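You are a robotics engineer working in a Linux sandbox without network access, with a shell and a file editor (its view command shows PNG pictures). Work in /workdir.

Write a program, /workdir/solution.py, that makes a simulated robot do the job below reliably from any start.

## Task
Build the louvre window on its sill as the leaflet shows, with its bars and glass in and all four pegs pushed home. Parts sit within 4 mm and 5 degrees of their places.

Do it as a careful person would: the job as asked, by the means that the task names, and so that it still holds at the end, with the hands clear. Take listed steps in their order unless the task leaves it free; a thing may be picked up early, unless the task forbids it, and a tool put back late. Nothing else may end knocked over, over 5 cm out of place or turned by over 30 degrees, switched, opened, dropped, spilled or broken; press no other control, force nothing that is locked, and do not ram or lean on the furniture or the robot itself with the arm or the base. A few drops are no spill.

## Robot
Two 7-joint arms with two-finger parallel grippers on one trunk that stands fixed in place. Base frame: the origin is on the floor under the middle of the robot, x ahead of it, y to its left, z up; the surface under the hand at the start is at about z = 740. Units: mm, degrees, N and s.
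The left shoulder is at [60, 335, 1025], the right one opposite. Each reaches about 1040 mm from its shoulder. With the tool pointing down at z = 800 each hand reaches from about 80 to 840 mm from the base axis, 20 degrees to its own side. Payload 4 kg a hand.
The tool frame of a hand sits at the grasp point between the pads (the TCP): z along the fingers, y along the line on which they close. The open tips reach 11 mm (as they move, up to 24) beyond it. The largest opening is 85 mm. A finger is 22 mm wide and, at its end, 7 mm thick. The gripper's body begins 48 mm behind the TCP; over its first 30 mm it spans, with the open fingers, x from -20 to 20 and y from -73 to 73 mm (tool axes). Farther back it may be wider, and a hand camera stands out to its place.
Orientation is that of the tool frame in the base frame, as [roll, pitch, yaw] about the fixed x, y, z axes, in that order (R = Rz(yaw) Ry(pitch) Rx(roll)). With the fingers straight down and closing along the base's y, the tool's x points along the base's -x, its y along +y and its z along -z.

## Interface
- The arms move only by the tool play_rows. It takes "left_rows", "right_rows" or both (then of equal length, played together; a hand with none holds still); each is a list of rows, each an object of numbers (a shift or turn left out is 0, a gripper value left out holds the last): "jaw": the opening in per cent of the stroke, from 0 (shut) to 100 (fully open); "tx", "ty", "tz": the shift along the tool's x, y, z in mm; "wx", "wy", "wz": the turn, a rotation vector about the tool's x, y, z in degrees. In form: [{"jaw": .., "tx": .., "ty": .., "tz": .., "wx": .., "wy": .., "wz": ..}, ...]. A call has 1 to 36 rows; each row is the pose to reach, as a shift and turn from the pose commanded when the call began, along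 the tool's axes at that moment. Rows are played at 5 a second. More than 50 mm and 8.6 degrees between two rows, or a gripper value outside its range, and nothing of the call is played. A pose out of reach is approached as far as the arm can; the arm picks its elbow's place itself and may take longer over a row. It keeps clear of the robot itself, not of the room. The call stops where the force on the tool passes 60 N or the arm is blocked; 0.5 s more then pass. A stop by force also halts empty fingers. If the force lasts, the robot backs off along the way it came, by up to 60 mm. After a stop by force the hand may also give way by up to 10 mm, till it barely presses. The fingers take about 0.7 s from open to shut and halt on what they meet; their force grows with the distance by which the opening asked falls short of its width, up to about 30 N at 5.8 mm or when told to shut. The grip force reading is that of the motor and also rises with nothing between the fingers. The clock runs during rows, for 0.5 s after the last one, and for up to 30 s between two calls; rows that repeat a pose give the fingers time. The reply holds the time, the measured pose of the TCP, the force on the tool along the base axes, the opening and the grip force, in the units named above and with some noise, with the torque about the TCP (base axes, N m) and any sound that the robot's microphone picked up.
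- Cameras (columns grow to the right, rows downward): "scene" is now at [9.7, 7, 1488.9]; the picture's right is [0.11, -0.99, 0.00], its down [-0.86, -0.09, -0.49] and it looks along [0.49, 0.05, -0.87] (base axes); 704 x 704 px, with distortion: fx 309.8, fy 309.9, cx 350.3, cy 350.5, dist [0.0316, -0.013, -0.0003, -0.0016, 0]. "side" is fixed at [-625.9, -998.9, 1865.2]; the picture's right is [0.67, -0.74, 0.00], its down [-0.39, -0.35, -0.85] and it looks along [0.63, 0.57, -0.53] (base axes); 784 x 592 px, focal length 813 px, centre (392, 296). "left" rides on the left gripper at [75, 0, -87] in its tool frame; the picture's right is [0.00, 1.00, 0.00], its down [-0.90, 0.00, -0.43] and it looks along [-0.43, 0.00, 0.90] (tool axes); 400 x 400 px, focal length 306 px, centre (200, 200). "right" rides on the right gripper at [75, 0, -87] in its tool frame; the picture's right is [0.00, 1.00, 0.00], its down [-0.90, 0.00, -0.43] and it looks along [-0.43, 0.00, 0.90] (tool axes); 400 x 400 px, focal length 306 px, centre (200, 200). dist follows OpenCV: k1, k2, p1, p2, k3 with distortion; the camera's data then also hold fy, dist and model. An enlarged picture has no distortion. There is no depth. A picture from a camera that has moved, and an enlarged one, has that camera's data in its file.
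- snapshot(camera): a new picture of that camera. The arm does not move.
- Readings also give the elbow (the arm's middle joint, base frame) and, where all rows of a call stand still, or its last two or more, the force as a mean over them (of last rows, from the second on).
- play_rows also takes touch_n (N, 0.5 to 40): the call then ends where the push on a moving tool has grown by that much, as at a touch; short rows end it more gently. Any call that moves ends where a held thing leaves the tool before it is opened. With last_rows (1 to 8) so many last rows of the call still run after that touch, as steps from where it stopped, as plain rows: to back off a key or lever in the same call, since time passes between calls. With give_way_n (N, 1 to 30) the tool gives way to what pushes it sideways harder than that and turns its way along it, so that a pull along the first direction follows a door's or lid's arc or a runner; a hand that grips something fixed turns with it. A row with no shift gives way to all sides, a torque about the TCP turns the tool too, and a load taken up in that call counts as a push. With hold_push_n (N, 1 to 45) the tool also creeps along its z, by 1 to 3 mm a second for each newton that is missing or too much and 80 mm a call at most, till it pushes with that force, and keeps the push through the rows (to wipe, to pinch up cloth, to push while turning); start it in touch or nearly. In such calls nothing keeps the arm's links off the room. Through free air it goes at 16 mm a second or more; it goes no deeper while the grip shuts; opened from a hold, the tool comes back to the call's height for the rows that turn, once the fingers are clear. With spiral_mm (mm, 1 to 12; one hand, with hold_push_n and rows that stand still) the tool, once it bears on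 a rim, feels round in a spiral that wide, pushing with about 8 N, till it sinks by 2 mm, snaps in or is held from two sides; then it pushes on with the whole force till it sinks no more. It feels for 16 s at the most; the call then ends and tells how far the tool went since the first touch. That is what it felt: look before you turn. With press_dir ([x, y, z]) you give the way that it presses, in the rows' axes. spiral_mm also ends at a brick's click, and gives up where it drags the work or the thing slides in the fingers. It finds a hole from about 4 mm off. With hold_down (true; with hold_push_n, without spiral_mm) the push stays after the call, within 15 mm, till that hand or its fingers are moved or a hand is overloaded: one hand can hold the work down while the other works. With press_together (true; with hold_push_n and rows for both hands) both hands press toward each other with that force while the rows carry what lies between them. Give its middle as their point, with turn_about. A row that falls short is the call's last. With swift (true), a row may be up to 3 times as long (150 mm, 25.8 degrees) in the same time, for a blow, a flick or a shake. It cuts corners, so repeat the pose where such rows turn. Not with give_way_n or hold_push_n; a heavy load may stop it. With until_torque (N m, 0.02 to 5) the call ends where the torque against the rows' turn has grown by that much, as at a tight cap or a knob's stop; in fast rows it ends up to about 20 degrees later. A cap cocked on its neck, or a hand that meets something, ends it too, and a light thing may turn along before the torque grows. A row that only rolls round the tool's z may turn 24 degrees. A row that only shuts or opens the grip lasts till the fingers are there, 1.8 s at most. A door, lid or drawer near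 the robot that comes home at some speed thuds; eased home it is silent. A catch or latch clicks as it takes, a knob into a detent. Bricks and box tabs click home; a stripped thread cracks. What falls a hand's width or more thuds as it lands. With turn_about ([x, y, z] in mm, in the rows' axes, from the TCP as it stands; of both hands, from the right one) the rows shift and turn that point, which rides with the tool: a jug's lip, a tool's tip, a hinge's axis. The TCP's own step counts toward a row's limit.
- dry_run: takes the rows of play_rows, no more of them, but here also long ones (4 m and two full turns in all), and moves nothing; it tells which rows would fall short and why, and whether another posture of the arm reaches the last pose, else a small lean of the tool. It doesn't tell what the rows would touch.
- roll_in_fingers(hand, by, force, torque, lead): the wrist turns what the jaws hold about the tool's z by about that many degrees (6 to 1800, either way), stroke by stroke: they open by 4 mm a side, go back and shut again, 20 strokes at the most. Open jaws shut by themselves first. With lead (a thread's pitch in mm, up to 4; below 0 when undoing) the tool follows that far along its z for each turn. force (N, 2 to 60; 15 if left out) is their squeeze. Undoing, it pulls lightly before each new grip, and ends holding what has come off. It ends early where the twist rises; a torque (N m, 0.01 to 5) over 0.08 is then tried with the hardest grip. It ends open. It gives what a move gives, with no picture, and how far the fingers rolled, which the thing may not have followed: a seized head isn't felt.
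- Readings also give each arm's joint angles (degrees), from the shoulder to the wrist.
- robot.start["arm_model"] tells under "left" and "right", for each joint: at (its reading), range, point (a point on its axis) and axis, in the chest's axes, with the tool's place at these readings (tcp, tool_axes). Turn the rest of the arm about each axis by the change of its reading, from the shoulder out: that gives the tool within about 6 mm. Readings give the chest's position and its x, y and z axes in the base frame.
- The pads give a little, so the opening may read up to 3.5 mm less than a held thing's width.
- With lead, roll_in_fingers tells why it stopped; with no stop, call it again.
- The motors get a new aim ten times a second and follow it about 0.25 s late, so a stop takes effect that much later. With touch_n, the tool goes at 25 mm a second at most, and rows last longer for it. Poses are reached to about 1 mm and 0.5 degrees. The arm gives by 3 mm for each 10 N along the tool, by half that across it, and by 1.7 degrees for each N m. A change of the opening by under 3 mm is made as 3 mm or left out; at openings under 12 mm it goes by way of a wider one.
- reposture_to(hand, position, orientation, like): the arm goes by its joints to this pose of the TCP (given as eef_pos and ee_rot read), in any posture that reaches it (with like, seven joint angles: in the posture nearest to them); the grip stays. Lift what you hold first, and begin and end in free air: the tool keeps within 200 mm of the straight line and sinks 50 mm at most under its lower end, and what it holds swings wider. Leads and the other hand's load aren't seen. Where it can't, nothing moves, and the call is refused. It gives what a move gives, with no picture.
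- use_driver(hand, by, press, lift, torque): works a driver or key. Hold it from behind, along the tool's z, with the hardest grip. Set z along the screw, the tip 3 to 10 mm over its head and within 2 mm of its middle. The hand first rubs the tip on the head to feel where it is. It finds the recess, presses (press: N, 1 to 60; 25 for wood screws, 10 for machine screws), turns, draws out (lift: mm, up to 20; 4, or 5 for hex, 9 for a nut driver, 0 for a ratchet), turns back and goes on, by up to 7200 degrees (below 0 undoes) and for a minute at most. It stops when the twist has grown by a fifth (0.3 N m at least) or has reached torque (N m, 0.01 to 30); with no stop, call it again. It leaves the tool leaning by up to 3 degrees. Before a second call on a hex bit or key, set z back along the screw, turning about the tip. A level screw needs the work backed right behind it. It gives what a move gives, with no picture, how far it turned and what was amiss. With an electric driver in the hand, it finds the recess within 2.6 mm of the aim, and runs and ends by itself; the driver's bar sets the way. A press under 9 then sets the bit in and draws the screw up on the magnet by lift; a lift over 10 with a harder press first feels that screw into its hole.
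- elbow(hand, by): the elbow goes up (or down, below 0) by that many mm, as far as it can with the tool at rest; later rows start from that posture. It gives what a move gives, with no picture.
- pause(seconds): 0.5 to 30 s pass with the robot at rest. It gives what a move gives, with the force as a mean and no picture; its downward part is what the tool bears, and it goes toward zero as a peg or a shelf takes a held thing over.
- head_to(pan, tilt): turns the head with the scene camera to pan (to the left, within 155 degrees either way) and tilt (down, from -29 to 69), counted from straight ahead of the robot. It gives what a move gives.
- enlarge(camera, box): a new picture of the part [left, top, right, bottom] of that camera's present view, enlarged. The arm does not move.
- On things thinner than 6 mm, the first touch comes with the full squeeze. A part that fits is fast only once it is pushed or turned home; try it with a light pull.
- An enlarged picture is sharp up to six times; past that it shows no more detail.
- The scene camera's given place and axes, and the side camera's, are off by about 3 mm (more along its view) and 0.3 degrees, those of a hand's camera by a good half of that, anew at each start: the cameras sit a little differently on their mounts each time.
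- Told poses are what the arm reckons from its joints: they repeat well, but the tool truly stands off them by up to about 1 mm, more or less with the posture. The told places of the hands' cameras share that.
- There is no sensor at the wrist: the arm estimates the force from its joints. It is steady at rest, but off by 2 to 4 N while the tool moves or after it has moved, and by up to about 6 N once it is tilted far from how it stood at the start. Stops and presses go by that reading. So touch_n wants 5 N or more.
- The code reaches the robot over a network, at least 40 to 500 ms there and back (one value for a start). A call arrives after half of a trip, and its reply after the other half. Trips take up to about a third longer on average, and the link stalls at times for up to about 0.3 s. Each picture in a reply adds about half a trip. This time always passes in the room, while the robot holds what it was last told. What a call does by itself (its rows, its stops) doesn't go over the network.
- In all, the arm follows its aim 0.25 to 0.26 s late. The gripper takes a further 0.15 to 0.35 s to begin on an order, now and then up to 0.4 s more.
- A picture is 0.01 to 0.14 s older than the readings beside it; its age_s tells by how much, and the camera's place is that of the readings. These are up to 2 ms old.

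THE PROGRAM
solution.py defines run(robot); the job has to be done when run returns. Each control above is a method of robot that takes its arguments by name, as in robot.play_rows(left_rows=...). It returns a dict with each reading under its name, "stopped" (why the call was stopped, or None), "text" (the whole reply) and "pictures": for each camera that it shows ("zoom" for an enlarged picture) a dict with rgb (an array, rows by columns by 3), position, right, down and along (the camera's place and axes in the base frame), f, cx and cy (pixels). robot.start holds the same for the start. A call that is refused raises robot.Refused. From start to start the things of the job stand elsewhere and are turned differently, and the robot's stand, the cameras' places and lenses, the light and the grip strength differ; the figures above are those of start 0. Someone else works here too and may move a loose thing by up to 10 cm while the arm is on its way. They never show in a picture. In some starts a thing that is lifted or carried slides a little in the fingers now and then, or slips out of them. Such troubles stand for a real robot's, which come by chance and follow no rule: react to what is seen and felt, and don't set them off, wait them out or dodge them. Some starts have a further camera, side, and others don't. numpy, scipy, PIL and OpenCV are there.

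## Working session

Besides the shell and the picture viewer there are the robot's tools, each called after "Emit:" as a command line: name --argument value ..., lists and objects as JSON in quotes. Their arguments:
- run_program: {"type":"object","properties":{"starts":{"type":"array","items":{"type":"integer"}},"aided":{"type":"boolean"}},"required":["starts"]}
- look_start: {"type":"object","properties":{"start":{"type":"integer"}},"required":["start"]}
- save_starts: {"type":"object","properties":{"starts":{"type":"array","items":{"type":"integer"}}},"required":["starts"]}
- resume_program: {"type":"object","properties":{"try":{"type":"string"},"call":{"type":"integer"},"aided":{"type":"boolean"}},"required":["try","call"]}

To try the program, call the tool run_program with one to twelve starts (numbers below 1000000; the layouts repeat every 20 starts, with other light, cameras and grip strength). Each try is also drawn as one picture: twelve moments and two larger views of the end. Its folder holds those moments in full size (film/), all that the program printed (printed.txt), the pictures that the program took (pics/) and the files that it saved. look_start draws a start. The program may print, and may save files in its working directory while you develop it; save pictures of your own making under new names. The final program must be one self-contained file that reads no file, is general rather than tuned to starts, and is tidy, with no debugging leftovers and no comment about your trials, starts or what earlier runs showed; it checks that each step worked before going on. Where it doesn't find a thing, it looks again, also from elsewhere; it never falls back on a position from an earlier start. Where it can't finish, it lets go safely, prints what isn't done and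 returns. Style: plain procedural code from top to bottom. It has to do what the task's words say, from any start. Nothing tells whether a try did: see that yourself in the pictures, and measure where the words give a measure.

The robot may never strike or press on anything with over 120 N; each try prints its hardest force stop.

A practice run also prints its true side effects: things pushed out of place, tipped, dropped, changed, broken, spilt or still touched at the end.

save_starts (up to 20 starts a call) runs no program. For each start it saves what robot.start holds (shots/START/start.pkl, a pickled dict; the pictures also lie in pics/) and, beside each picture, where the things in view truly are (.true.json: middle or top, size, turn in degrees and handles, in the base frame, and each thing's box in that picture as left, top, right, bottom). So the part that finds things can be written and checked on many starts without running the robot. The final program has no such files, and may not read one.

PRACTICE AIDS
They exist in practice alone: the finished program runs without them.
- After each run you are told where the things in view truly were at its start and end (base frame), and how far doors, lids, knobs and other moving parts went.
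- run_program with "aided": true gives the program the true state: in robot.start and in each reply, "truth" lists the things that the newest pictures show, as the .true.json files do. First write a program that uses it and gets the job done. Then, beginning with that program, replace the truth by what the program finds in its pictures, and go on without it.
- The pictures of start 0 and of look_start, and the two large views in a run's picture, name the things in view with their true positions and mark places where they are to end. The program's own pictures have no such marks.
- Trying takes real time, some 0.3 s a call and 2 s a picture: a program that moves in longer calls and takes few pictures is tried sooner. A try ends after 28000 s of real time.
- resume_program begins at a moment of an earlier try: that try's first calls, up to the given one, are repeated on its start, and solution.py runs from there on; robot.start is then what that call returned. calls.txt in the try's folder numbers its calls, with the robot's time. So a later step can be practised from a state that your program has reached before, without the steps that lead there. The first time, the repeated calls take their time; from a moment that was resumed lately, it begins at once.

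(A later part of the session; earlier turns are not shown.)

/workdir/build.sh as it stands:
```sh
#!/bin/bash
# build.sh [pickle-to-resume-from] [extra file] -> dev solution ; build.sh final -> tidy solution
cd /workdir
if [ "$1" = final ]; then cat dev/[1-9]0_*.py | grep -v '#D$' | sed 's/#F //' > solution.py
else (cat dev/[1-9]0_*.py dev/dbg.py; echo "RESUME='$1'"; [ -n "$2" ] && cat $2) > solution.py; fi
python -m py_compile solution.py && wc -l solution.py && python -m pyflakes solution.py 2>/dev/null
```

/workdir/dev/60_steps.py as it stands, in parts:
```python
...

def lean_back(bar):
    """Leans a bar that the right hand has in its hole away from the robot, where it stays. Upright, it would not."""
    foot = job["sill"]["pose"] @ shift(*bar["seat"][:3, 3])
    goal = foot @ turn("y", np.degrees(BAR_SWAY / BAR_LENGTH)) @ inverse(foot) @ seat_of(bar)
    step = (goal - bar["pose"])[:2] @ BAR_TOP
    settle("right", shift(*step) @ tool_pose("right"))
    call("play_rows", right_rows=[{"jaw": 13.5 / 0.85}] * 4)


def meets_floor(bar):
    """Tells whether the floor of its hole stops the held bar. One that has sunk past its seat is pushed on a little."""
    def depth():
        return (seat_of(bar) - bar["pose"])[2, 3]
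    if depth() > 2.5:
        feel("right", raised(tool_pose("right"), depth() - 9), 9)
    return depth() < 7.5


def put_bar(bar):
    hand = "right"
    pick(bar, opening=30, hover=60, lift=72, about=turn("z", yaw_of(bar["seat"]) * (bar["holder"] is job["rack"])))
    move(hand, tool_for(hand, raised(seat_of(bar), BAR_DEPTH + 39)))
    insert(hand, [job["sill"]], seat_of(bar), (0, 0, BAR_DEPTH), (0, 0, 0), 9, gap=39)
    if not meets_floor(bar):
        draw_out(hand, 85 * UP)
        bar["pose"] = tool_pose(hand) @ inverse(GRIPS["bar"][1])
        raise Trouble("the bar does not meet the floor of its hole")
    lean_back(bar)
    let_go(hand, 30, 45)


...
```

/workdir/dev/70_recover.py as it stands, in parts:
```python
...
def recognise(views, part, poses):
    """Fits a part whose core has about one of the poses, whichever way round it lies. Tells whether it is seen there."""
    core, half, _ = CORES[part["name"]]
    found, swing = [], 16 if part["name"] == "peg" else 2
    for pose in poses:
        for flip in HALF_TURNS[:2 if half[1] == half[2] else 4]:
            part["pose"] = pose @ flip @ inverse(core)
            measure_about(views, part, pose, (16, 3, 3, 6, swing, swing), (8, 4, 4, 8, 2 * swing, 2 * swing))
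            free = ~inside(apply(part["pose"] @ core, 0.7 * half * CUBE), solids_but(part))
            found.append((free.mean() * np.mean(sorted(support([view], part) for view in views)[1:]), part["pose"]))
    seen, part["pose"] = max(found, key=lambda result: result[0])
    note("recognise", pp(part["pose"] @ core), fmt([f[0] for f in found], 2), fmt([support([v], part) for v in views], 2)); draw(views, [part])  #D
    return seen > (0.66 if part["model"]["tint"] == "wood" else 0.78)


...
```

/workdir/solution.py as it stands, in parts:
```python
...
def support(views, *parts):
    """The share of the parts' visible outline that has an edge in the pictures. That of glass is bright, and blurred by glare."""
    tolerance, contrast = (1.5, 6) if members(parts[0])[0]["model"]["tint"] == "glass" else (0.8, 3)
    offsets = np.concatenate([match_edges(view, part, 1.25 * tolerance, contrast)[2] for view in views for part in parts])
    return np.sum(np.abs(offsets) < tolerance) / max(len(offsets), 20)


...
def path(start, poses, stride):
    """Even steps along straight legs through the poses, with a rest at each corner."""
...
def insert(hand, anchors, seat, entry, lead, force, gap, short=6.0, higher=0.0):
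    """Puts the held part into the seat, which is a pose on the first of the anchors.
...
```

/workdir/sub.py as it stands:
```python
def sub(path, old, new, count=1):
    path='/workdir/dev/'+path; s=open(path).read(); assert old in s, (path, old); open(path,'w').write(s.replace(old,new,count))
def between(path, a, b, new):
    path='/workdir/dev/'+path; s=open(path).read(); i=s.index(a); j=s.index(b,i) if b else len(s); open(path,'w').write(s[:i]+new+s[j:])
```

```bash
cd /workdir && python - <<'E'
import sys
sys.path.insert(0,'/workdir')
from sub import *
between('60_steps.py','def meets_floor(bar):','def put_bar(bar):','')
between('60_steps.py','    if not meets_floor(bar):','    lean_back(bar)\n    let_go','')
sub('70_recover.py','''            found.append((free.mean() * np.mean(sorted(support([view], part) for view in views)[1:]), part["pose"]))''',
'''            shown = np.mean(sorted(support([view], part) for view in views)[1:])
            found.append((min(1.25 * free.mean(), 1) * shown, part["pose"]))''')
E
./build.sh final; diff bak12/final.py solution.py; grep -n "support(" solution.py; grep -h " recognise " runs/0[5-9]*/log.txt | sed 's/.*\] \(\[[0-9. ]*\] \[[0-9. ]*\]\)$/\1/' | tail -60 | awk '{printf "%s; ", $0}'
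```

```text
1938 solution.py
51c51,52
< TINT = {"wood": (0.7, -0.22), "beech": (0.35, -0.09), "glass": (0.1, 0.19), "pane": (0.0, 0.15), "iron": (0.26, 0.08)}
---
> TINT = {"wood": (0.7, -0.22), "beech": (0.35, -0.09), "glass": (0.1, 0.19), "pane": (0.0, 0.15), "iron": (0.26, 0.08),
>         "paper": (0.22, 0.15)}
226a228,236
> def leaflet_model():
>     """The origin is on the table, under the middle of the leaning sheet's lower edge. The upper edge is lost against the wall."""
>     sheet = shift(z=3.6) @ turn("y", 30) @ shift(z=150)
>     rim = apply(sheet, [(0, 210, 100), (0, 210, -150), (0, -210, -150), (0, -210, 100)])
>     edges = [line(a, b, 4.0) for a, b in zip(rim, rim[1:])]
>     spots = [rectangle(sheet @ turn("y", 90), 135, 195, 25.0)]
>     return model([box((0, -210, -150), (80, 210, 150), sheet)], edges, spots=spots, tint="paper")
> 
> 
479a490,497
> def agreement(views, *parts):
>     """The parts' support, once each view is allowed the little by which its camera or its arm may be off."""
>     views = [dict(view) for view in views]
>     for view in views:
>         fit([view], [(part, np.zeros(6)) for part in parts], 2.5, {view["camera"]: LENS})
>     return support(views, *parts)
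> 
> 
739a758,762
> def leaned(tool, by):
>     """The tool's pose, turned about the grasp point so that the wrist comes toward the robot."""
>     return shift(*tool[:3, 3]) @ turn("y", -by) @ shift(*-tool[:3, 3]) @ tool
> 
> 
761c784
<     tipped += [shift(*pose[:3, 3]) @ turn("y", -angle) @ shift(*-pose[:3, 3]) @ pose for angle in (10, 20, 30)]
---
>     tipped += [leaned(pose, angle) for angle in (10, 20, 30)]
879a903,912
>     find_furniture()
> 
> 
> def find_furniture():
>     """Notes what the hands have to keep clear of besides the parts: the table and the leaflet."""
>     leaflet = {"name": "leaflet", "model": leaflet_model(), "pose": shift(740, 50, TABLE)}
>     job["furniture"] = [box((0, -900, 0), (1200, 900, TABLE))]
>     if attempt(find, leaflet):
>         spot([look("scene", corners(leaflet), 40)], leaflet, (22, 15, 0, 0, 0, 1))
>         job["furniture"] += [(pose, half + 8) for pose, half in solids_of(leaflet)]
934c967
<     agreement = [support(views, thing) for views in (close[:4], close[4:], far) for thing in things[:2]]
---
>     shares = [agreement(views, thing) for views in (close[:4], close[4:], far) for thing in things[:2]]
936c969
<     return min(agreement) > 0.6
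---
>     return min(shares) > 0.6
1085,1086c1118,1120
<         found.append((measure_about(views, part, tool, span, np.array(IN_FINGERS) * (3 if found else 1)), part["pose"]))
<         if found[-1][0] > 0.85:
---
>         seen = measure_about(views, part, tool, span, np.array(IN_FINGERS) * (3 if found else 1))
>         found.append((agreement(views, part), seen, part["pose"]))
>         if seen > 0.85 or found[-1][0] > 0.98:
1088,1089c1122,1123
<     seen, part["pose"] = max(found, key=lambda result: result[0])
<     if seen > 0.68 and support(views, anchors[0]) > 0.6:
---
>     agreed, seen, part["pose"] = max(found, key=lambda result: result[0])
>     if (seen > 0.68 or agreed > 0.9) and support(views, anchors[0]) > 0.6:
1471c1505
< CUBE = box_edges(box((-1, -1, -1), (1, 1, 1)), 0.08)[:, :3]
---
> CUBE = np.array(list(itertools.product(np.linspace(-1, 1, 25), (-1, 0, 1), (-1, 0, 1))))
1476,1480d1509
< def furniture():
<     """The table, and the leaflet that stands behind the sill."""
<     return [box((0, -900, 0), (1200, 900, TABLE)), box((150, -230, -40), (300, 230, 260), job["sill"]["pose"])]
< 
< 
1482c1511
<     return furniture() + [solid for other in job["parts"] if other is not part for solid in solids_of(other)]
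---
>     return job["furniture"] + [solid for other in job["parts"] if other is not part for solid in solids_of(other)]
1556c1585,1586
<             found.append((free.mean() * np.mean(sorted(support([view], part) for view in views)[1:]), part["pose"]))
---
>             shown = np.mean(sorted(support([view], part) for view in views)[1:])
>             found.append((min(1.25 * free.mean(), 1) * shown, part["pose"]))
1685c1715
<     firm = furniture() + [solid for other in job["parts"] if other["holder"] or other is part for solid in solids_of(other)]
---
>     firm = job["furniture"] + [solid for other in job["parts"] if other["holder"] or other is part for solid in solids_of(other)]
1786c1816,1818
<     move(giver, raised(tool_pose(giver), max(CLEAR - 50 - corners(part)[:, 2].min(), 0)), aside @ tool_pose(giver), stride=25.0)
---
>     lifted = raised(tool_pose(giver), max(CLEAR - 50 - corners(part)[:, 2].min(), 0))
>     lifted = min([raised(leaned(lifted, by), by) for by in (0, 8, 16, 24)], key=lambda tool: max(strain(giver, tool), 25))
>     move(giver, lifted, aside @ tool_pose(giver), stride=25.0)
441:def support(views, *parts):
495:    return support(views, *parts)
582:    return support(views, thing)
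944:        found.append((support(own, fingers), mount))
1094:    if len(outline(view, sill)) > 80 and support([view], sill, *job["jambs"]) < 0.55:
1123:    if (seen > 0.68 or agreed > 0.9) and support(views, anchors[0]) > 0.6:
1585:            shown = np.mean(sorted(support([view], part) for view in views)[1:])
[0.63 0.63 0.62 0.62 0.60 0.76 0.75 0.58] [0.62 0.77 0.04 0.88]; [0.55 0.60 0.57 0.55 0.61 0.50 0.49 0.65] [0.48 0.71 0.23 0.76]; [0.71 0.77 0.77 0.71 0.75 0.72 0.76 0.76] [0.50 0.39 0.86 0.95]; [0.70 0.56 0.56 0.70 0.72 0.80 0.84 0.67] [0.70 0.36 0.90 0.92]; [0.59 0.58 0.57 0.55] [0.60 0.57 0.60 0.57]; [0.57 0.52 0.53 0.53] [0.63 0.53 0.47 0.54]; [0.43 0.43 0.53 0.55] [0.62 0.44 0.54 0.48]; [0.53 0.57 0.59 0.60] [0.54 0.56 0.66 0.58]; [0.53 0.57 0.57 0.56] [0.58 0.53 0.52 0.59]; [0.55 0.51 0.55 0.53] [0.55 0.48 0.46 0.62]; [0.43 0.74 0.91 0.81] [0.61 0.75 0.98 0.98]; [0.78 0.80 0.85 0.81] [0.70 0.91 0.79 0.86]; [0.91 0.73 0.24 0.42] [0.78 0.86 0.96 0.89]; [0.24 0.32 0.38 0.25] [0.77 0.74 0.83 0.83]; [0.30 0.21 0.41 0.29] [0.69 0.78 0.81 0.83]; [0.34 0.28 0.42 0.29] [0.79 0.75 0.87 0.84]; [0.25 0.42 0.38 0.28] [0.75 0.75 0.82 0.91]; [0.34 0.25 0.27 0.31] [0.73 0.09 0.83 0.83]; [0.27 0.26 0.30 0.29] [0.60 0.08 0.74 0.74]; [0.74 0.69 0.67 0.74] [0.52 0.05 0.85 0.85]; [0.72 0.63 0.71 0.72] [0.47 0.00 0.81 0.88]; [0.86 0.86 0.80 0.80] [0.99 0.90 0.72 0.81]; [0.90 0.90 0.89 0.89] [0.94 0.67 0.96 0.80]; [0.75 0.68 0.73 0.68 0.75 0.68 0.69 0.68] [0.42 0.78 0.69 0.79]; [0.71 0.70 0.67 0.67 0.68 0.67 0.71 0.67] [0.48 0.61 0.69 0.82]; [0.72 0.67 0.69 0.68 0.67 0.73 0.69 0.68] [0.47 0.68 0.65 0.84]; [0.73 0.76 0.72 0.71 0.74 0.66 0.72 0.72] [0.49 0.77 0.73 0.78]; [0.74 0.75 0.64 0.65 0.75 0.76 0.63 0.63] [0.34 0.69 0.80 0.79]; [0.63 0.71 0.68 0.66 0.69 0.69 0.72 0.68] [0.75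 0.78 0.63 0.51]; [0.67 0.71 0.69 0.67 0.69 0.67 0.68 0.68] [0.53 0.62 0.72 0.80]; [0.68 0.68 0.73 0.65 0.68 0.68 0.69 0.69] [0.62 0.47 0.74 0.83]; [0.46 0.48 0.44 0.53] [0.61 0.66 0.58 0.92]; [0.48 0.62 0.56 0.47] [0.64 0.59 0.48 0.84]; [0.46 0.45 0.48 0.47] [0.96 0.71 0.89 0.65]; [0.48 0.41 0.78 0.43] [0.62 0.98 0.89 0.88]; [0.97 0.97 0.96 0.96] [1.00 0.95 0.88 0.96]; [0.86 0.78 0.77 0.75 0.76 0.75 0.87 0.78] [0.93 0.83 0.84 0.80]; [0.91 0.91 0.72 0.72 0.73 0.73 0.91 0.91] [1.00 0.71 0.99 0.74]; [0.88 0.88 0.49 0.49] [0.89 0.82 0.92 0.80]; [0.46 0.61 0.82 0.39] [0.88 0.89 0.10 0.69]; [0.80 0.80 0.76 0.76] [0.88 0.86 0.88 0.85]; [0.62 0.62 0.62 0.62] [0.89 0.73 0.88 0.88]; [0.64 0.64 0.64 0.64] [0.91 0.78 0.88 0.88]; [0.61 0.61 0.61 0.61] [0.91 0.85 0.86 0.86]; [0.63 0.63 0.59 0.59] [0.93 0.74 0.87 0.88]; [0.45 0.45 0.55 0.55] [0.92 0.38 0.34 0.32]; [0.30 0.30 0.33 0.33] [0.63 0.68 0.52 0.58]; [0.59 0.59 0.51 0.51] [0.81 0.97 0.00 0.92]; [0.61 0.61 0.52 0.52] [0.83 0.98 0.04 0.94]; [0.79 0.79 0.79 0.79] [0.87 0.85 0.91 0.88]; [0.77 0.77 0.77 0.77] [0.86 0.88 0.88 0.86]; [0.77 0.77 0.87 0.87] [0.86 0.89 0.83 0.85]; [0.74 0.74 0.74 0.74] [0.90 0.88 0.91 0.88]; [0.74 0.74 0.74 0.74] [0.92 0.86 0.88 0.90]; [0.74 0.74 0.74 0.74] [0.92 0.85 0.88 0.90]; [0.73 0.73 0.70 0.70] [0.90 0.85 0.87 0.88]; [0.53 0.53 0.49 0.49] [0.40 0.43 0.61 0.54]; [0.42 0.42 0.42 0.42] [0.67 0.65 0.59 0.42]; [0.52 0.52 0.49 0.49] [0.76 0.96 0.10 1.00]; [0.54 0.54 0.49 0.49] [0.80 0.96 0.54 1.00]; 
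```

```bash
cd /workdir && ls && mkdir -p bak13 && cp solution.py bak13/final.py && cp dev/[1-9]0_*.py bak13/ && wc -l solution.py && python -c "import ast;ast.parse(open('solution.py').read());print('ok')"
```

```text
__pycache__
bak
bak10
bak11
bak12
bak2
bak3
bak4
bak5
bak6
bak7
bak8
bak9
build.sh
dev
ff.sh
lg.sh
mont.py
mv.py
pics
pr.py
prof.py
rl.sh
runs
sh.py
shots
sm.sh
solution.py
start0
sub.py
1938 solution.py
ok
```

Emit:
run_program --starts '[171,176,177,178,179,180,182,183,184,187,190,194]'

```text
start 171: the program ran to its end; ended at 1548 s after 735 calls; force stops 0; side effects: none; picture: runs/097_start171/film.png
truly, at the start (base frame, mm): window sill middle [598.0, 46.0, 760.0], turned -95.0 degrees; left jamb middle [476.0, 288.0, 885.0], turned -86.0 degrees; right jamb middle [595.0, 309.0, 885.0], turned -86.0 degrees; burglar bar middle [415.0, -208.0, 875.0], turned -94.0 degrees; burglar bar middle [458.0, -206.0, 875.0], turned -94.0 degrees; burglar bar middle [499.0, -214.0, 875.0], turned -94.0 degrees; burglar bar middle [542.0, -211.0, 875.0], turned -94.0 degrees; burglar bar middle [582.0, -219.0, 875.0], turned -94.0 degrees; glass blade middle [554.0, 516.0, 788.0], turned 1.0 degrees; glass blade middle [554.0, 480.0, 788.0], turned 1.0 degrees; glass blade middle [555.0, 444.0, 788.0], turned 1.0 degrees; head rail middle [391.0, 46.0, 756.0], turned -98.0 degrees; frame peg middle [518.0, -297.0, 763.0], turned -112.0 degrees; frame peg middle [506.0, -327.0, 763.0], turned -112.0 degrees; frame peg middle [493.0, -356.0, 763.0], turned -112.0 degrees; frame peg middle [481.0, -386.0, 763.0], turned -112.0 degrees
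truly, at the end (base frame, mm): window sill middle [600.0, 46.0, 760.0], turned -95.0 degrees; left jamb middle [579.0, 181.0, 885.0], turned -95.0 degrees; right jamb middle [554.0, -82.0, 885.0], turned -95.0 degrees; burglar bar middle [595.0, 135.0, 877.0], turned -95.0 degrees; burglar bar middle [591.0, 91.0, 877.0], turned 129.0 degrees; burglar bar middle [587.0, 47.0, 877.0], turned -95.0 degrees; burglar bar middle [583.0, 3.0, 877.0], turned -94.0 degrees; burglar bar middle [579.0, -41.0, 877.0], turned -95.0 degrees; glass blade middle [555.0, 50.0, 951.0], turned -95.0 degrees; glass blade middle [555.0, 51.0, 885.0], turned -95.0 degrees; glass blade middle [555.0, 51.0, 819.0], turned -95.0 degrees; head rail middle [568.0, 50.0, 1006.0], turned -95.0 degrees; frame peg middle [543.0, -87.0, 1005.0], turned -96.0 degrees; frame peg middle [569.0, 190.0, 1004.0], turned -96.0 degrees; frame peg middle [542.0, -88.0, 765.0], turned -96.0 degrees; frame peg middle [568.0, 189.0, 765.0], turned -97.0 degrees
Trouble: the bar slipped out of the fingers.
The window is built.

start 176: the program ran to its end; ended at 1229 s after 672 calls; force stops 0; side effects: none; picture: runs/097_start176/film.png
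truly, at the start (base frame, mm): window sill middle [561.0, 52.0, 760.0], turned -80.0 degrees; left jamb middle [384.0, 300.0, 885.0], turned -82.0 degrees; right jamb middle [501.0, 330.0, 885.0], turned -82.0 degrees; burglar bar middle [397.0, -207.0, 875.0], turned -94.0 degrees; burglar bar middle [440.0, -205.0, 875.0], turned -94.0 degrees; burglar bar middle [481.0, -213.0, 875.0], turned -94.0 degrees; burglar bar middle [524.0, -211.0, 875.0], turned -94.0 degrees; burglar bar middle [564.0, -219.0, 875.0], turned -94.0 degrees; glass blade middle [607.0, 508.0, 788.0], turned 12.0 degrees; glass blade middle [615.0, 473.0, 788.0], turned 12.0 degrees; glass blade middle [622.0, 438.0, 788.0], turned 12.0 degrees; head rail middle [414.0, 41.0, 756.0], turned -89.0 degrees; frame peg middle [566.0, -342.0, 763.0], turned -68.0 degrees; frame peg middle [578.0, -372.0, 763.0], turned -68.0 degrees; frame peg middle [590.0, -402.0, 763.0], turned -68.0 degrees; frame peg middle [602.0, -431.0, 763.0], turned -68.0 degrees
truly, at the end (base frame, mm): window sill middle [563.0, 52.0, 760.0], turned -80.0 degrees; left jamb middle [506.0, 177.0, 885.0], turned -80.0 degrees; right jamb middle [553.0, -84.0, 885.0], turned -80.0 degrees; burglar bar middle [534.0, 137.0, 877.0], turned -81.0 degrees; burglar bar middle [542.0, 93.0, 877.0], turned -80.0 degrees; burglar bar middle [550.0, 50.0, 877.0], turned -80.0 degrees; burglar bar middle [557.0, 7.0, 877.0], turned -80.0 degrees; burglar bar middle [565.0, -36.0, 877.0], turned -80.0 degrees; glass blade middle [518.0, 44.0, 951.0], turned -80.0 degrees; glass blade middle [518.0, 45.0, 885.0], turned -80.0 degrees; glass blade middle [518.0, 44.0, 819.0], turned -80.0 degrees; head rail middle [530.0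, 47.0, 1006.0], turned -80.0 degrees; frame peg middle [543.0, -91.0, 1005.0], turned -81.0 degrees; frame peg middle [493.0, 182.0, 1005.0], turned -81.0 degrees; frame peg middle [542.0, -92.0, 765.0], turned -81.0 degrees; frame peg middle [494.0, 181.0, 765.0], turned -80.0 degrees
The window is built.

start 177: the program ran to its end; ended at 995 s after 595 calls; force stops 0; side effects: none; picture: runs/097_start177/film.png
truly, at the start (base frame, mm): window sill middle [602.0, 67.0, 760.0], turned -87.0 degrees; left jamb middle [460.0, 319.0, 885.0], turned -92.0 degrees; right jamb middle [580.0, 329.0, 885.0], turned -92.0 degrees; burglar bar middle [374.0, -202.0, 875.0], turned -94.0 degrees; burglar bar middle [417.0, -199.0, 875.0], turned -94.0 degrees; burglar bar middle [458.0, -207.0, 875.0], turned -94.0 degrees; burglar bar middle [501.0, -205.0, 875.0], turned -94.0 degrees; burglar bar middle [541.0, -213.0, 875.0], turned -94.0 degrees; glass blade middle [555.0, 516.0, 788.0], turned 13.0 degrees; glass blade middle [563.0, 480.0, 788.0], turned 13.0 degrees; glass blade middle [571.0, 445.0, 788.0], turned 13.0 degrees; head rail middle [378.0, 39.0, 756.0], turned -90.0 degrees; frame peg middle [434.0, -321.0, 763.0], turned -60.0 degrees; frame peg middle [450.0, -349.0, 763.0], turned -60.0 degrees; frame peg middle [466.0, -377.0, 763.0], turned -60.0 degrees; frame peg middle [482.0, -405.0, 763.0], turned -60.0 degrees
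truly, at the end (base frame, mm): window sill middle [603.0, 68.0, 760.0], turned -87.0 degrees; left jamb middle [563.0, 199.0, 885.0], turned -87.0 degrees; right jamb middle [576.0, -66.0, 885.0], turned -87.0 degrees; burglar bar middle [586.0, 155.0, 877.0], turned -86.0 degrees; burglar bar middle [588.0, 111.0, 877.0], turned -87.0 degrees; burglar bar middle [590.0, 67.0, 877.0], turned -87.0 degrees; burglar bar middle [592.0, 23.0, 877.0], turned -87.0 degrees; burglar bar middle [595.0, -21.0, 877.0], turned -85.0 degrees; glass blade middle [558.0, 65.0, 951.0], turned -87.0 degrees; glass blade middle [558.0, 65.0, 885.0], turned -87.0 degrees; glass blade middle [558.0, 66.0, 819.0], turned -87.0 degrees; head rail middle [570.0, 67.0, 1006.0], turned -87.0 degrees; frame peg middle [566.0, -72.0, 1005.0], turned -88.0 degrees; frame peg middle [550.0, 205.0, 1005.0], turned -88.0 degrees; frame peg middle [565.0, -73.0, 765.0], turned -89.0 degrees; frame peg middle [551.0, 204.0, 765.0], turned -88.0 degrees
The window is built.

start 178: the program ran to its end; ended at 1148 s after 673 calls; force stops 0; side effects: none; picture: runs/097_start178/film.png
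truly, at the start (base frame, mm): window sill middle [545.0, 67.0, 760.0], turned -91.0 degrees; left jamb middle [457.0, 321.0, 885.0], turned -88.0 degrees; right jamb middle [577.0, 338.0, 885.0], turned -88.0 degrees; burglar bar middle [504.0, -224.0, 875.0], turned -81.0 degrees; burglar bar middle [545.0, -212.0, 875.0], turned -81.0 degrees; burglar bar middle [587.0, -211.0, 875.0], turned -81.0 degrees; burglar bar middle [628.0, -199.0, 875.0], turned -81.0 degrees; burglar bar middle [669.0, -198.0, 875.0], turned -81.0 degrees; glass blade middle [528.0, 497.0, 788.0], turned -10.0 degrees; glass blade middle [521.0, 461.0, 788.0], turned -10.0 degrees; glass blade middle [515.0, 426.0, 788.0], turned -10.0 degrees; head rail middle [412.0, 39.0, 756.0], turned -93.0 degrees; frame peg middle [564.0, -327.0, 763.0], turned -108.0 degrees; frame peg middle [554.0, -358.0, 763.0], turned -108.0 degrees; frame peg middle [544.0, -388.0, 763.0], turned -108.0 degrees; frame peg middle [534.0, -419.0, 763.0], turned -108.0 degrees
truly, at the end (base frame, mm): window sill middle [548.0, 67.0, 760.0], turned -90.0 degrees; left jamb middle [515.0, 199.0, 885.0], turned -90.0 degrees; right jamb middle [515.0, -66.0, 885.0], turned -90.0 degrees; burglar bar middle [535.0, 154.0, 877.0], turned -89.0 degrees; burglar bar middle [535.0, 110.0, 877.0], turned -89.0 degrees; burglar bar middle [535.0, 67.0, 877.0], turned -89.0 degrees; burglar bar middle [535.0, 23.0, 877.0], turned -90.0 degrees; burglar bar middle [535.0, -22.0, 877.0], turned -91.0 degrees; glass blade middle [503.0, 68.0, 951.0], turned -90.0 degrees; glass blade middle [503.0, 67.0, 885.0], turned -90.0 degrees; glass blade middle [503.0, 67.0, 819.0], turned -90.0 degrees; head rail middle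 [516.0, 67.0, 1006.0], turned -90.0 degrees; frame peg middle [504.0, -71.0, 1005.0], turned -91.0 degrees; frame peg middle [503.0, 207.0, 1004.0], turned -92.0 degrees; frame peg middle [503.0, -72.0, 765.0], turned -91.0 degrees; frame peg middle [503.0, 205.0, 765.0], turned -89.0 degrees
The window is built.

start 179: the program ran to its end; ended at 1081 s after 633 calls; force stops 0; side effects: none; picture: runs/097_start179/film.png
truly, at the start (base frame, mm): window sill middle [577.0, 61.0, 760.0], turned -97.0 degrees; left jamb middle [440.0, 304.0, 885.0], turned -91.0 degrees; right jamb middle [560.0, 315.0, 885.0], turned -91.0 degrees; burglar bar middle [443.0, -218.0, 875.0], turned -88.0 degrees; burglar bar middle [486.0, -211.0, 875.0], turned -88.0 degrees; burglar bar middle [527.0, -214.0, 875.0], turned -88.0 degrees; burglar bar middle [569.0, -208.0, 875.0], turned -88.0 degrees; burglar bar middle [611.0, -211.0, 875.0], turned -88.0 degrees; glass blade middle [620.0, 473.0, 788.0], turned -5.0 degrees; glass blade middle [617.0, 437.0, 788.0], turned -5.0 degrees; glass blade middle [614.0, 401.0, 788.0], turned -5.0 degrees; head rail middle [380.0, 26.0, 756.0], turned -86.0 degrees; frame peg middle [393.0, -314.0, 763.0], turned -72.0 degrees; frame peg middle [403.0, -345.0, 763.0], turned -72.0 degrees; frame peg middle [413.0, -375.0, 763.0], turned -72.0 degrees; frame peg middle [423.0, -406.0, 763.0], turned -72.0 degrees
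truly, at the end (base frame, mm): window sill middle [580.0, 62.0, 760.0], turned -96.0 degrees; left jamb middle [560.0, 197.0, 885.0], turned -96.0 degrees; right jamb middle [533.0, -67.0, 885.0], turned -96.0 degrees; burglar bar middle [575.0, 150.0, 877.0], turned -95.0 degrees; burglar bar middle [571.0, 106.0, 877.0], turned -95.0 degrees; burglar bar middle [567.0, 63.0, 877.0], turned -96.0 degrees; burglar bar middle [562.0, 19.0, 877.0], turned -95.0 degrees; burglar bar middle [558.0, -25.0, 877.0], turned -95.0 degrees; glass blade middle [535.0, 67.0, 951.0], turned -96.0 degrees; glass blade middle [535.0, 67.0, 885.0], turned -96.0 degrees; glass blade middle [535.0, 67.0, 819.0], turned -96.0 degrees; head rail middle [548.0, 66.0, 1006.0], turned -96.0 degrees; frame peg middle [522.0, -71.0, 1004.0], turned -96.0 degrees; frame peg middle [549.0, 205.0, 1005.0], turned -97.0 degrees; frame peg middle [521.0, -71.0, 765.0], turned -96.0 degrees; frame peg middle [549.0, 204.0, 765.0], turned -96.0 degrees
The window is built.

start 180: the program ran to its end; ended at 1492 s after 775 calls; force stops 0; side effects: none; picture: runs/097_start180/film.png
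truly, at the start (base frame, mm): window sill middle [533.0, 61.0, 760.0], turned -93.0 degrees; left jamb middle [461.0, 316.0, 885.0], turned -95.0 degrees; right jamb middle [581.0, 319.0, 885.0], turned -95.0 degrees; burglar bar middle [413.0, -221.0, 875.0], turned -87.0 degrees; burglar bar middle [456.0, -213.0, 875.0], turned -87.0 degrees; burglar bar middle [497.0, -216.0, 875.0], turned -87.0 degrees; burglar bar middle [539.0, -208.0, 875.0], turned -87.0 degrees; burglar bar middle [581.0, -210.0, 875.0], turned -87.0 degrees; glass blade middle [580.0, 511.0, 788.0], turned 15.0 degrees; glass blade middle [589.0, 476.0, 788.0], turned 15.0 degrees; glass blade middle [598.0, 441.0, 788.0], turned 15.0 degrees; head rail middle [393.0, 63.0, 756.0], turned -90.0 degrees; frame peg middle [627.0, -328.0, 763.0], turned -115.0 degrees; frame peg middle [613.0, -357.0, 763.0], turned -115.0 degrees; frame peg middle [599.0, -386.0, 763.0], turned -115.0 degrees; frame peg middle [586.0, -415.0, 763.0], turned -115.0 degrees
truly, at the end (base frame, mm): window sill middle [536.0, 62.0, 760.0], turned -93.0 degrees; left jamb middle [508.0, 196.0, 885.0], turned -92.0 degrees; right jamb middle [497.0, -69.0, 885.0], turned -92.0 degrees; burglar bar middle [527.0, 150.0, 877.0], turned -93.0 degrees; burglar bar middle [525.0, 106.0, 877.0], turned -86.0 degrees; burglar bar middle [523.0, 62.0, 877.0], turned -93.0 degrees; burglar bar middle [521.0, 19.0, 877.0], turned -93.0 degrees; burglar bar middle [519.0, -26.0, 877.0], turned -93.0 degrees; glass blade middle [491.0, 64.0, 951.0], turned -93.0 degrees; glass blade middle [491.0, 64.0, 885.0], turned -93.0 degrees; glass blade middle [491.0, 63.0, 819.0], turned -93.0 degrees; head rail middle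 [504.0, 64.0, 1006.0], turned -92.0 degrees; frame peg middle [486.0, -74.0, 1005.0], turned -93.0 degrees; frame peg middle [497.0, 204.0, 1004.0], turned -94.0 degrees; frame peg middle [485.0, -75.0, 765.0], turned -92.0 degrees; frame peg middle [497.0, 203.0, 765.0], turned -94.0 degrees
Trouble: the bar slipped out of the fingers.
Trouble: the head rail slipped out of the fingers.
The window is built.

start 182: the program ran to its end; ended at 1127 s after 655 calls; force stops 0; side effects: none; picture: runs/097_start182/film.png
truly, at the start (base frame, mm): window sill middle [553.0, 41.0, 760.0], turned -85.0 degrees; left jamb middle [520.0, 292.0, 885.0], turned -79.0 degrees; right jamb middle [636.0, 327.0, 885.0], turned -79.0 degrees; burglar bar middle [484.0, -208.0, 875.0], turned -92.0 degrees; burglar bar middle [527.0, -204.0, 875.0], turned -92.0 degrees; burglar bar middle [568.0, -211.0, 875.0], turned -92.0 degrees; burglar bar middle [610.0, -207.0, 875.0], turned -92.0 degrees; burglar bar middle [651.0, -214.0, 875.0], turned -92.0 degrees; glass blade middle [625.0, 514.0, 788.0], turned 13.0 degrees; glass blade middle [633.0, 479.0, 788.0], turned 13.0 degrees; glass blade middle [641.0, 443.0, 788.0], turned 13.0 degrees; head rail middle [384.0, 75.0, 756.0], turned -99.0 degrees; frame peg middle [501.0, -340.0, 763.0], turned -66.0 degrees; frame peg middle [515.0, -369.0, 763.0], turned -66.0 degrees; frame peg middle [528.0, -398.0, 763.0], turned -66.0 degrees; frame peg middle [541.0, -427.0, 763.0], turned -66.0 degrees
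truly, at the end (base frame, mm): window sill middle [555.0, 42.0, 760.0], turned -84.0 degrees; left jamb middle [507.0, 170.0, 885.0], turned -84.0 degrees; right jamb middle [536.0, -93.0, 885.0], turned -83.0 degrees; burglar bar middle [533.0, 128.0, 877.0], turned -84.0 degrees; burglar bar middle [538.0, 84.0, 877.0], turned -84.0 degrees; burglar bar middle [542.0, 40.0, 877.0], turned -84.0 degrees; burglar bar middle [547.0, -3.0, 877.0], turned -84.0 degrees; burglar bar middle [552.0, -47.0, 877.0], turned -84.0 degrees; glass blade middle [510.0, 36.0, 951.0], turned -84.0 degrees; glass blade middle [510.0, 36.0, 885.0], turned -84.0 degrees; glass blade middle [510.0, 37.0, 819.0], turned -84.0 degrees; head rail middle [523.0, 39.0, 1006.0], turned -84.0 degrees; frame peg middle [527.0, -100.0, 1004.0], turned -83.0 degrees; frame peg middle [495.0, 176.0, 1005.0], turned -85.0 degrees; frame peg middle [525.0, -101.0, 765.0], turned -85.0 degrees; frame peg middle [495.0, 176.0, 765.0], turned -84.0 degrees
The window is built.

start 183: the program ran to its end; ended at 1079 s after 614 calls; force stops 0; side effects: none; picture: runs/097_start183/film.png
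truly, at the start (base frame, mm): window sill middle [591.0, 38.0, 760.0], turned -87.0 degrees; left jamb middle [511.0, 289.0, 885.0], turned -81.0 degrees; right jamb middle [627.0, 320.0, 885.0], turned -81.0 degrees; burglar bar middle [436.0, -213.0, 875.0], turned -90.0 degrees; burglar bar middle [479.0, -207.0, 875.0], turned -90.0 degrees; burglar bar middle [520.0, -213.0, 875.0], turned -90.0 degrees; burglar bar middle [563.0, -207.0, 875.0], turned -90.0 degrees; burglar bar middle [603.0, -213.0, 875.0], turned -90.0 degrees; glass blade middle [559.0, 523.0, 788.0], turned -1.0 degrees; glass blade middle [559.0, 487.0, 788.0], turned -1.0 degrees; glass blade middle [558.0, 451.0, 788.0], turned -1.0 degrees; head rail middle [372.0, 63.0, 756.0], turned -87.0 degrees; frame peg middle [464.0, -300.0, 763.0], turned -70.0 degrees; frame peg middle [475.0, -330.0, 763.0], turned -70.0 degrees; frame peg middle [487.0, -360.0, 763.0], turned -70.0 degrees; frame peg middle [498.0, -390.0, 763.0], turned -70.0 degrees
truly, at the end (base frame, mm): window sill middle [593.0, 39.0, 760.0], turned -87.0 degrees; left jamb middle [553.0, 170.0, 885.0], turned -87.0 degrees; right jamb middle [567.0, -95.0, 885.0], turned -87.0 degrees; burglar bar middle [575.0, 126.0, 877.0], turned -87.0 degrees; burglar bar middle [578.0, 83.0, 877.0], turned -87.0 degrees; burglar bar middle [580.0, 38.0, 877.0], turned -87.0 degrees; burglar bar middle [583.0, -6.0, 877.0], turned -88.0 degrees; burglar bar middle [585.0, -50.0, 877.0], turned -87.0 degrees; glass blade middle [548.0, 36.0, 951.0], turned -87.0 degrees; glass blade middle [548.0, 36.0, 885.0], turned -87.0 degrees; glass blade middle [548.0, 37.0, 819.0], turned -87.0 degrees; head rail middle [561.0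, 38.0, 1006.0], turned -87.0 degrees; frame peg middle [557.0, -101.0, 1005.0], turned -87.0 degrees; frame peg middle [540.0, 177.0, 1004.0], turned -88.0 degrees; frame peg middle [556.0, -102.0, 765.0], turned -87.0 degrees; frame peg middle [541.0, 176.0, 765.0], turned -88.0 degrees
The window is built.

start 184: the program ran to its end; ended at 1318 s after 694 calls; force stops 0; side effects: none; picture: runs/097_start184/film.png
truly, at the start (base frame, mm): window sill middle [567.0, 55.0, 760.0], turned -82.0 degrees; left jamb middle [469.0, 319.0, 885.0], turned -91.0 degrees; right jamb middle [589.0, 330.0, 885.0], turned -91.0 degrees; burglar bar middle [378.0, -223.0, 875.0], turned -90.0 degrees; burglar bar middle [421.0, -218.0, 875.0], turned -90.0 degrees; burglar bar middle [462.0, -223.0, 875.0], turned -90.0 degrees; burglar bar middle [505.0, -217.0, 875.0], turned -90.0 degrees; burglar bar middle [546.0, -222.0, 875.0], turned -90.0 degrees; glass blade middle [535.0, 483.0, 788.0], turned 3.0 degrees; glass blade middle [537.0, 447.0, 788.0], turned 3.0 degrees; glass blade middle [539.0, 411.0, 788.0], turned 3.0 degrees; head rail middle [405.0, 76.0, 756.0], turned -95.0 degrees; frame peg middle [624.0, -243.0, 763.0], turned -88.0 degrees; frame peg middle [625.0, -275.0, 763.0], turned -88.0 degrees; frame peg middle [626.0, -307.0, 763.0], turned -88.0 degrees; frame peg middle [627.0, -339.0, 763.0], turned -88.0 degrees
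truly, at the end (base frame, mm): window sill middle [570.0, 57.0, 760.0], turned -81.0 degrees; left jamb middle [517.0, 183.0, 885.0], turned -81.0 degrees; right jamb middle [558.0, -78.0, 885.0], turned -81.0 degrees; burglar bar middle [544.0, 142.0, 877.0], turned -81.0 degrees; burglar bar middle [550.0, 99.0, 877.0], turned -81.0 degrees; burglar bar middle [557.0, 55.0, 877.0], turned -82.0 degrees; burglar bar middle [564.0, 12.0, 877.0], turned -72.0 degrees; burglar bar middle [571.0, -32.0, 877.0], turned -83.0 degrees; glass blade middle [525.0, 51.0, 951.0], turned -81.0 degrees; glass blade middle [525.0, 50.0, 885.0], turned -81.0 degrees; glass blade middle [525.0, 50.0, 819.0], turned -81.0 degrees; head rail middle [538.0, 53.0, 1006.0], turned -81.0 degrees; frame peg middle [548.0, -86.0, 1005.0], turned -81.0 degrees; frame peg middle [504.0, 189.0, 1005.0], turned -81.0 degrees; frame peg middle [547.0, -86.0, 765.0], turned -81.0 degrees; frame peg middle [504.0, 188.0, 765.0], turned -82.0 degrees
Trouble: the bar slipped out of the fingers.
The window is built.

start 187: the program ran to its end; ended at 1502 s after 855 calls; force stops 0; side effects: none; picture: runs/097_start187/film.png
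truly, at the start (base frame, mm): window sill middle [584.0, 48.0, 760.0], turned -91.0 degrees; left jamb middle [468.0, 301.0, 885.0], turned -84.0 degrees; right jamb middle [586.0, 327.0, 885.0], turned -84.0 degrees; burglar bar middle [375.0, -210.0, 875.0], turned -86.0 degrees; burglar bar middle [418.0, -201.0, 875.0], turned -86.0 degrees; burglar bar middle [459.0, -203.0, 875.0], turned -86.0 degrees; burglar bar middle [501.0, -195.0, 875.0], turned -86.0 degrees; burglar bar middle [543.0, -197.0, 875.0], turned -86.0 degrees; glass blade middle [624.0, 503.0, 788.0], turned 21.0 degrees; glass blade middle [637.0, 470.0, 788.0], turned 21.0 degrees; glass blade middle [649.0, 436.0, 788.0], turned 21.0 degrees; head rail middle [366.0, 47.0, 756.0], turned -92.0 degrees; frame peg middle [421.0, -314.0, 763.0], turned -61.0 degrees; frame peg middle [437.0, -342.0, 763.0], turned -61.0 degrees; frame peg middle [452.0, -370.0, 763.0], turned -61.0 degrees; frame peg middle [468.0, -398.0, 763.0], turned -61.0 degrees
truly, at the end (base frame, mm): window sill middle [571.0, 51.0, 760.0], turned -89.0 degrees; left jamb middle [535.0, 183.0, 885.0], turned -89.0 degrees; right jamb middle [541.0, -82.0, 885.0], turned -89.0 degrees; burglar bar middle [556.0, 139.0, 877.0], turned -80.0 degrees; burglar bar middle [557.0, 95.0, 877.0], turned -79.0 degrees; burglar bar middle [558.0, 51.0, 877.0], turned -98.0 degrees; burglar bar middle [559.0, 7.0, 877.0], turned -80.0 degrees; burglar bar middle [560.0, -37.0, 877.0], turned -80.0 degrees; glass blade middle [526.0, 51.0, 951.0], turned -89.0 degrees; glass blade middle [526.0, 51.0, 885.0], turned -89.0 degrees; glass blade middle [526.0, 50.0, 819.0], turned -89.0 degrees; head rail middle [539.0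, 52.0, 1006.0], turned -89.0 degrees; frame peg middle [530.0, -87.0, 1004.0], turned -89.0 degrees; frame peg middle [524.0, 191.0, 1005.0], turned -89.0 degrees; frame peg middle [529.0, -88.0, 765.0], turned 91.0 degrees; frame peg middle [523.0, 189.0, 765.0], turned -89.0 degrees
Trouble: the bar slipped out of the fingers.
Trouble: the sill is not where it was.
Trouble: the sill is not where it was.
Trouble: the right arm did not get where it was sent.
The window is built.

start 190: the program ran to its end; ended at 1853 s after 859 calls; force stops 0; side effects: none; picture: runs/097_start190/film.png
truly, at the start (base frame, mm): window sill middle [595.0, 42.0, 760.0], turned -108.0 degrees; left jamb middle [402.0, 302.0, 885.0], turned -92.0 degrees; right jamb middle [522.0, 311.0, 885.0], turned -92.0 degrees; burglar bar middle [443.0, -225.0, 875.0], turned -90.0 degrees; burglar bar middle [486.0, -220.0, 875.0], turned -90.0 degrees; burglar bar middle [527.0, -225.0, 875.0], turned -90.0 degrees; burglar bar middle [570.0, -220.0, 875.0], turned -90.0 degrees; burglar bar middle [611.0, -225.0, 875.0], turned -90.0 degrees; glass blade middle [569.0, 457.0, 788.0], turned 1.0 degrees; glass blade middle [570.0, 421.0, 788.0], turned 1.0 degrees; glass blade middle [570.0, 385.0, 788.0], turned 1.0 degrees; head rail middle [403.0, 60.0, 756.0], turned -84.0 degrees; frame peg middle [452.0, -308.0, 763.0], turned -118.0 degrees; frame peg middle [438.0, -337.0, 763.0], turned -118.0 degrees; frame peg middle [423.0, -365.0, 763.0], turned -118.0 degrees; frame peg middle [408.0, -393.0, 763.0], turned -118.0 degrees
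truly, at the end (base frame, mm): window sill middle [597.0, 43.0, 760.0], turned -107.0 degrees; left jamb middle [604.0, 179.0, 885.0], turned -107.0 degrees; right jamb middle [526.0, -74.0, 885.0], turned -107.0 degrees; burglar bar middle [610.0, 131.0, 877.0], turned -107.0 degrees; burglar bar middle [597.0, 88.0, 877.0], turned -107.0 degrees; burglar bar middle [584.0, 46.0, 877.0], turned -107.0 degrees; burglar bar middle [571.0, 5.0, 877.0], turned -106.0 degrees; burglar bar middle [558.0, -38.0, 877.0], turned -108.0 degrees; glass blade middle [553.0, 56.0, 951.0], turned -107.0 degrees; glass blade middle [554.0, 57.0, 885.0], turned -107.0 degrees; glass blade middle [553.0, 56.0, 819.0], turned -107.0 degrees; head rail middle [565.0, 53.0, 1006.0], turned -107.0 degrees; frame peg middle [594.0, 189.0, 765.0], turned -96.0 degrees; frame peg middle [512.0, -76.0, 765.0], turned -109.0 degrees; frame peg middle [369.0, -343.0, 746.0], turned -118.0 degrees; frame peg middle [408.0, -391.0, 763.0], turned -118.0 degrees
Trouble: the right arm did not get where it was sent.
Trouble: the left arm did not get where it was sent.
Trouble: the left arm did not get where it was sent.
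Trouble: the left arm did not get where it was sent.
Trouble: the left arm did not get where it was sent.
Trouble: the left arm did not get where it was sent.
Trouble: the left arm did not get where it was sent.
Trouble: the left arm did not get where it was sent.
Trouble: the left arm did not get where it was sent.
Trouble: the left arm did not get where it was sent.
Trouble: the left arm did not get where it was sent.
Trouble: the left arm did not get where it was sent.
Trouble: the left arm did not get where it was sent.
Trouble: the left arm did not get where it was sent.
Stopping, as the peg does not go home.
Not in place: peg, peg.

start 194: the program ran to its end; ended at 1266 s after 709 calls; force stops 0; side effects: none; picture: runs/097_start194/film.png
truly, at the start (base frame, mm): window sill middle [549.0, 54.0, 760.0], turned -90.0 degrees; left jamb middle [462.0, 301.0, 885.0], turned -89.0 degrees; right jamb middle [582.0, 315.0, 885.0], turned -89.0 degrees; burglar bar middle [430.0, -205.0, 875.0], turned -94.0 degrees; burglar bar middle [473.0, -203.0, 875.0], turned -94.0 degrees; burglar bar middle [513.0, -211.0, 875.0], turned -94.0 degrees; burglar bar middle [556.0, -209.0, 875.0], turned -94.0 degrees; burglar bar middle [597.0, -218.0, 875.0], turned -94.0 degrees; glass blade middle [571.0, 490.0, 788.0], turned 7.0 degrees; glass blade middle [575.0, 454.0, 788.0], turned 7.0 degrees; glass blade middle [579.0, 418.0, 788.0], turned 7.0 degrees; head rail middle [389.0, 41.0, 756.0], turned -94.0 degrees; frame peg middle [448.0, -302.0, 763.0], turned -110.0 degrees; frame peg middle [437.0, -332.0, 763.0], turned -110.0 degrees; frame peg middle [426.0, -362.0, 763.0], turned -110.0 degrees; frame peg middle [415.0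, -392.0, 763.0], turned -110.0 degrees
truly, at the end (base frame, mm): window sill middle [552.0, 55.0, 760.0], turned -90.0 degrees; left jamb middle [519.0, 187.0, 885.0], turned -90.0 degrees; right jamb middle [519.0, -78.0, 885.0], turned -90.0 degrees; burglar bar middle [539.0, 143.0, 877.0], turned -89.0 degrees; burglar bar middle [539.0, 99.0, 877.0], turned -89.0 degrees; burglar bar middle [539.0, 55.0, 877.0], turned -91.0 degrees; burglar bar middle [539.0, 11.0, 877.0], turned -90.0 degrees; burglar bar middle [539.0, -33.0, 877.0], turned -90.0 degrees; glass blade middle [507.0, 55.0, 951.0], turned -90.0 degrees; glass blade middle [507.0, 55.0, 885.0], turned -90.0 degrees; glass blade middle [507.0, 55.0, 819.0], turned -90.0 degrees; head rail middle [520.0, 56.0, 1006.0], turned -90.0 degrees; frame peg middle [507.0, 194.0, 765.0], turned -91.0 degrees; frame peg middle [507.0, -84.0, 765.0], turned -90.0 degrees; frame peg middle [507.0, 195.0, 1006.0], turned 90.0 degrees; frame peg middle [508.0, -83.0, 1005.0], turned 82.0 degrees
Trouble: the head rail slipped out of the fingers.
The window is built.
```

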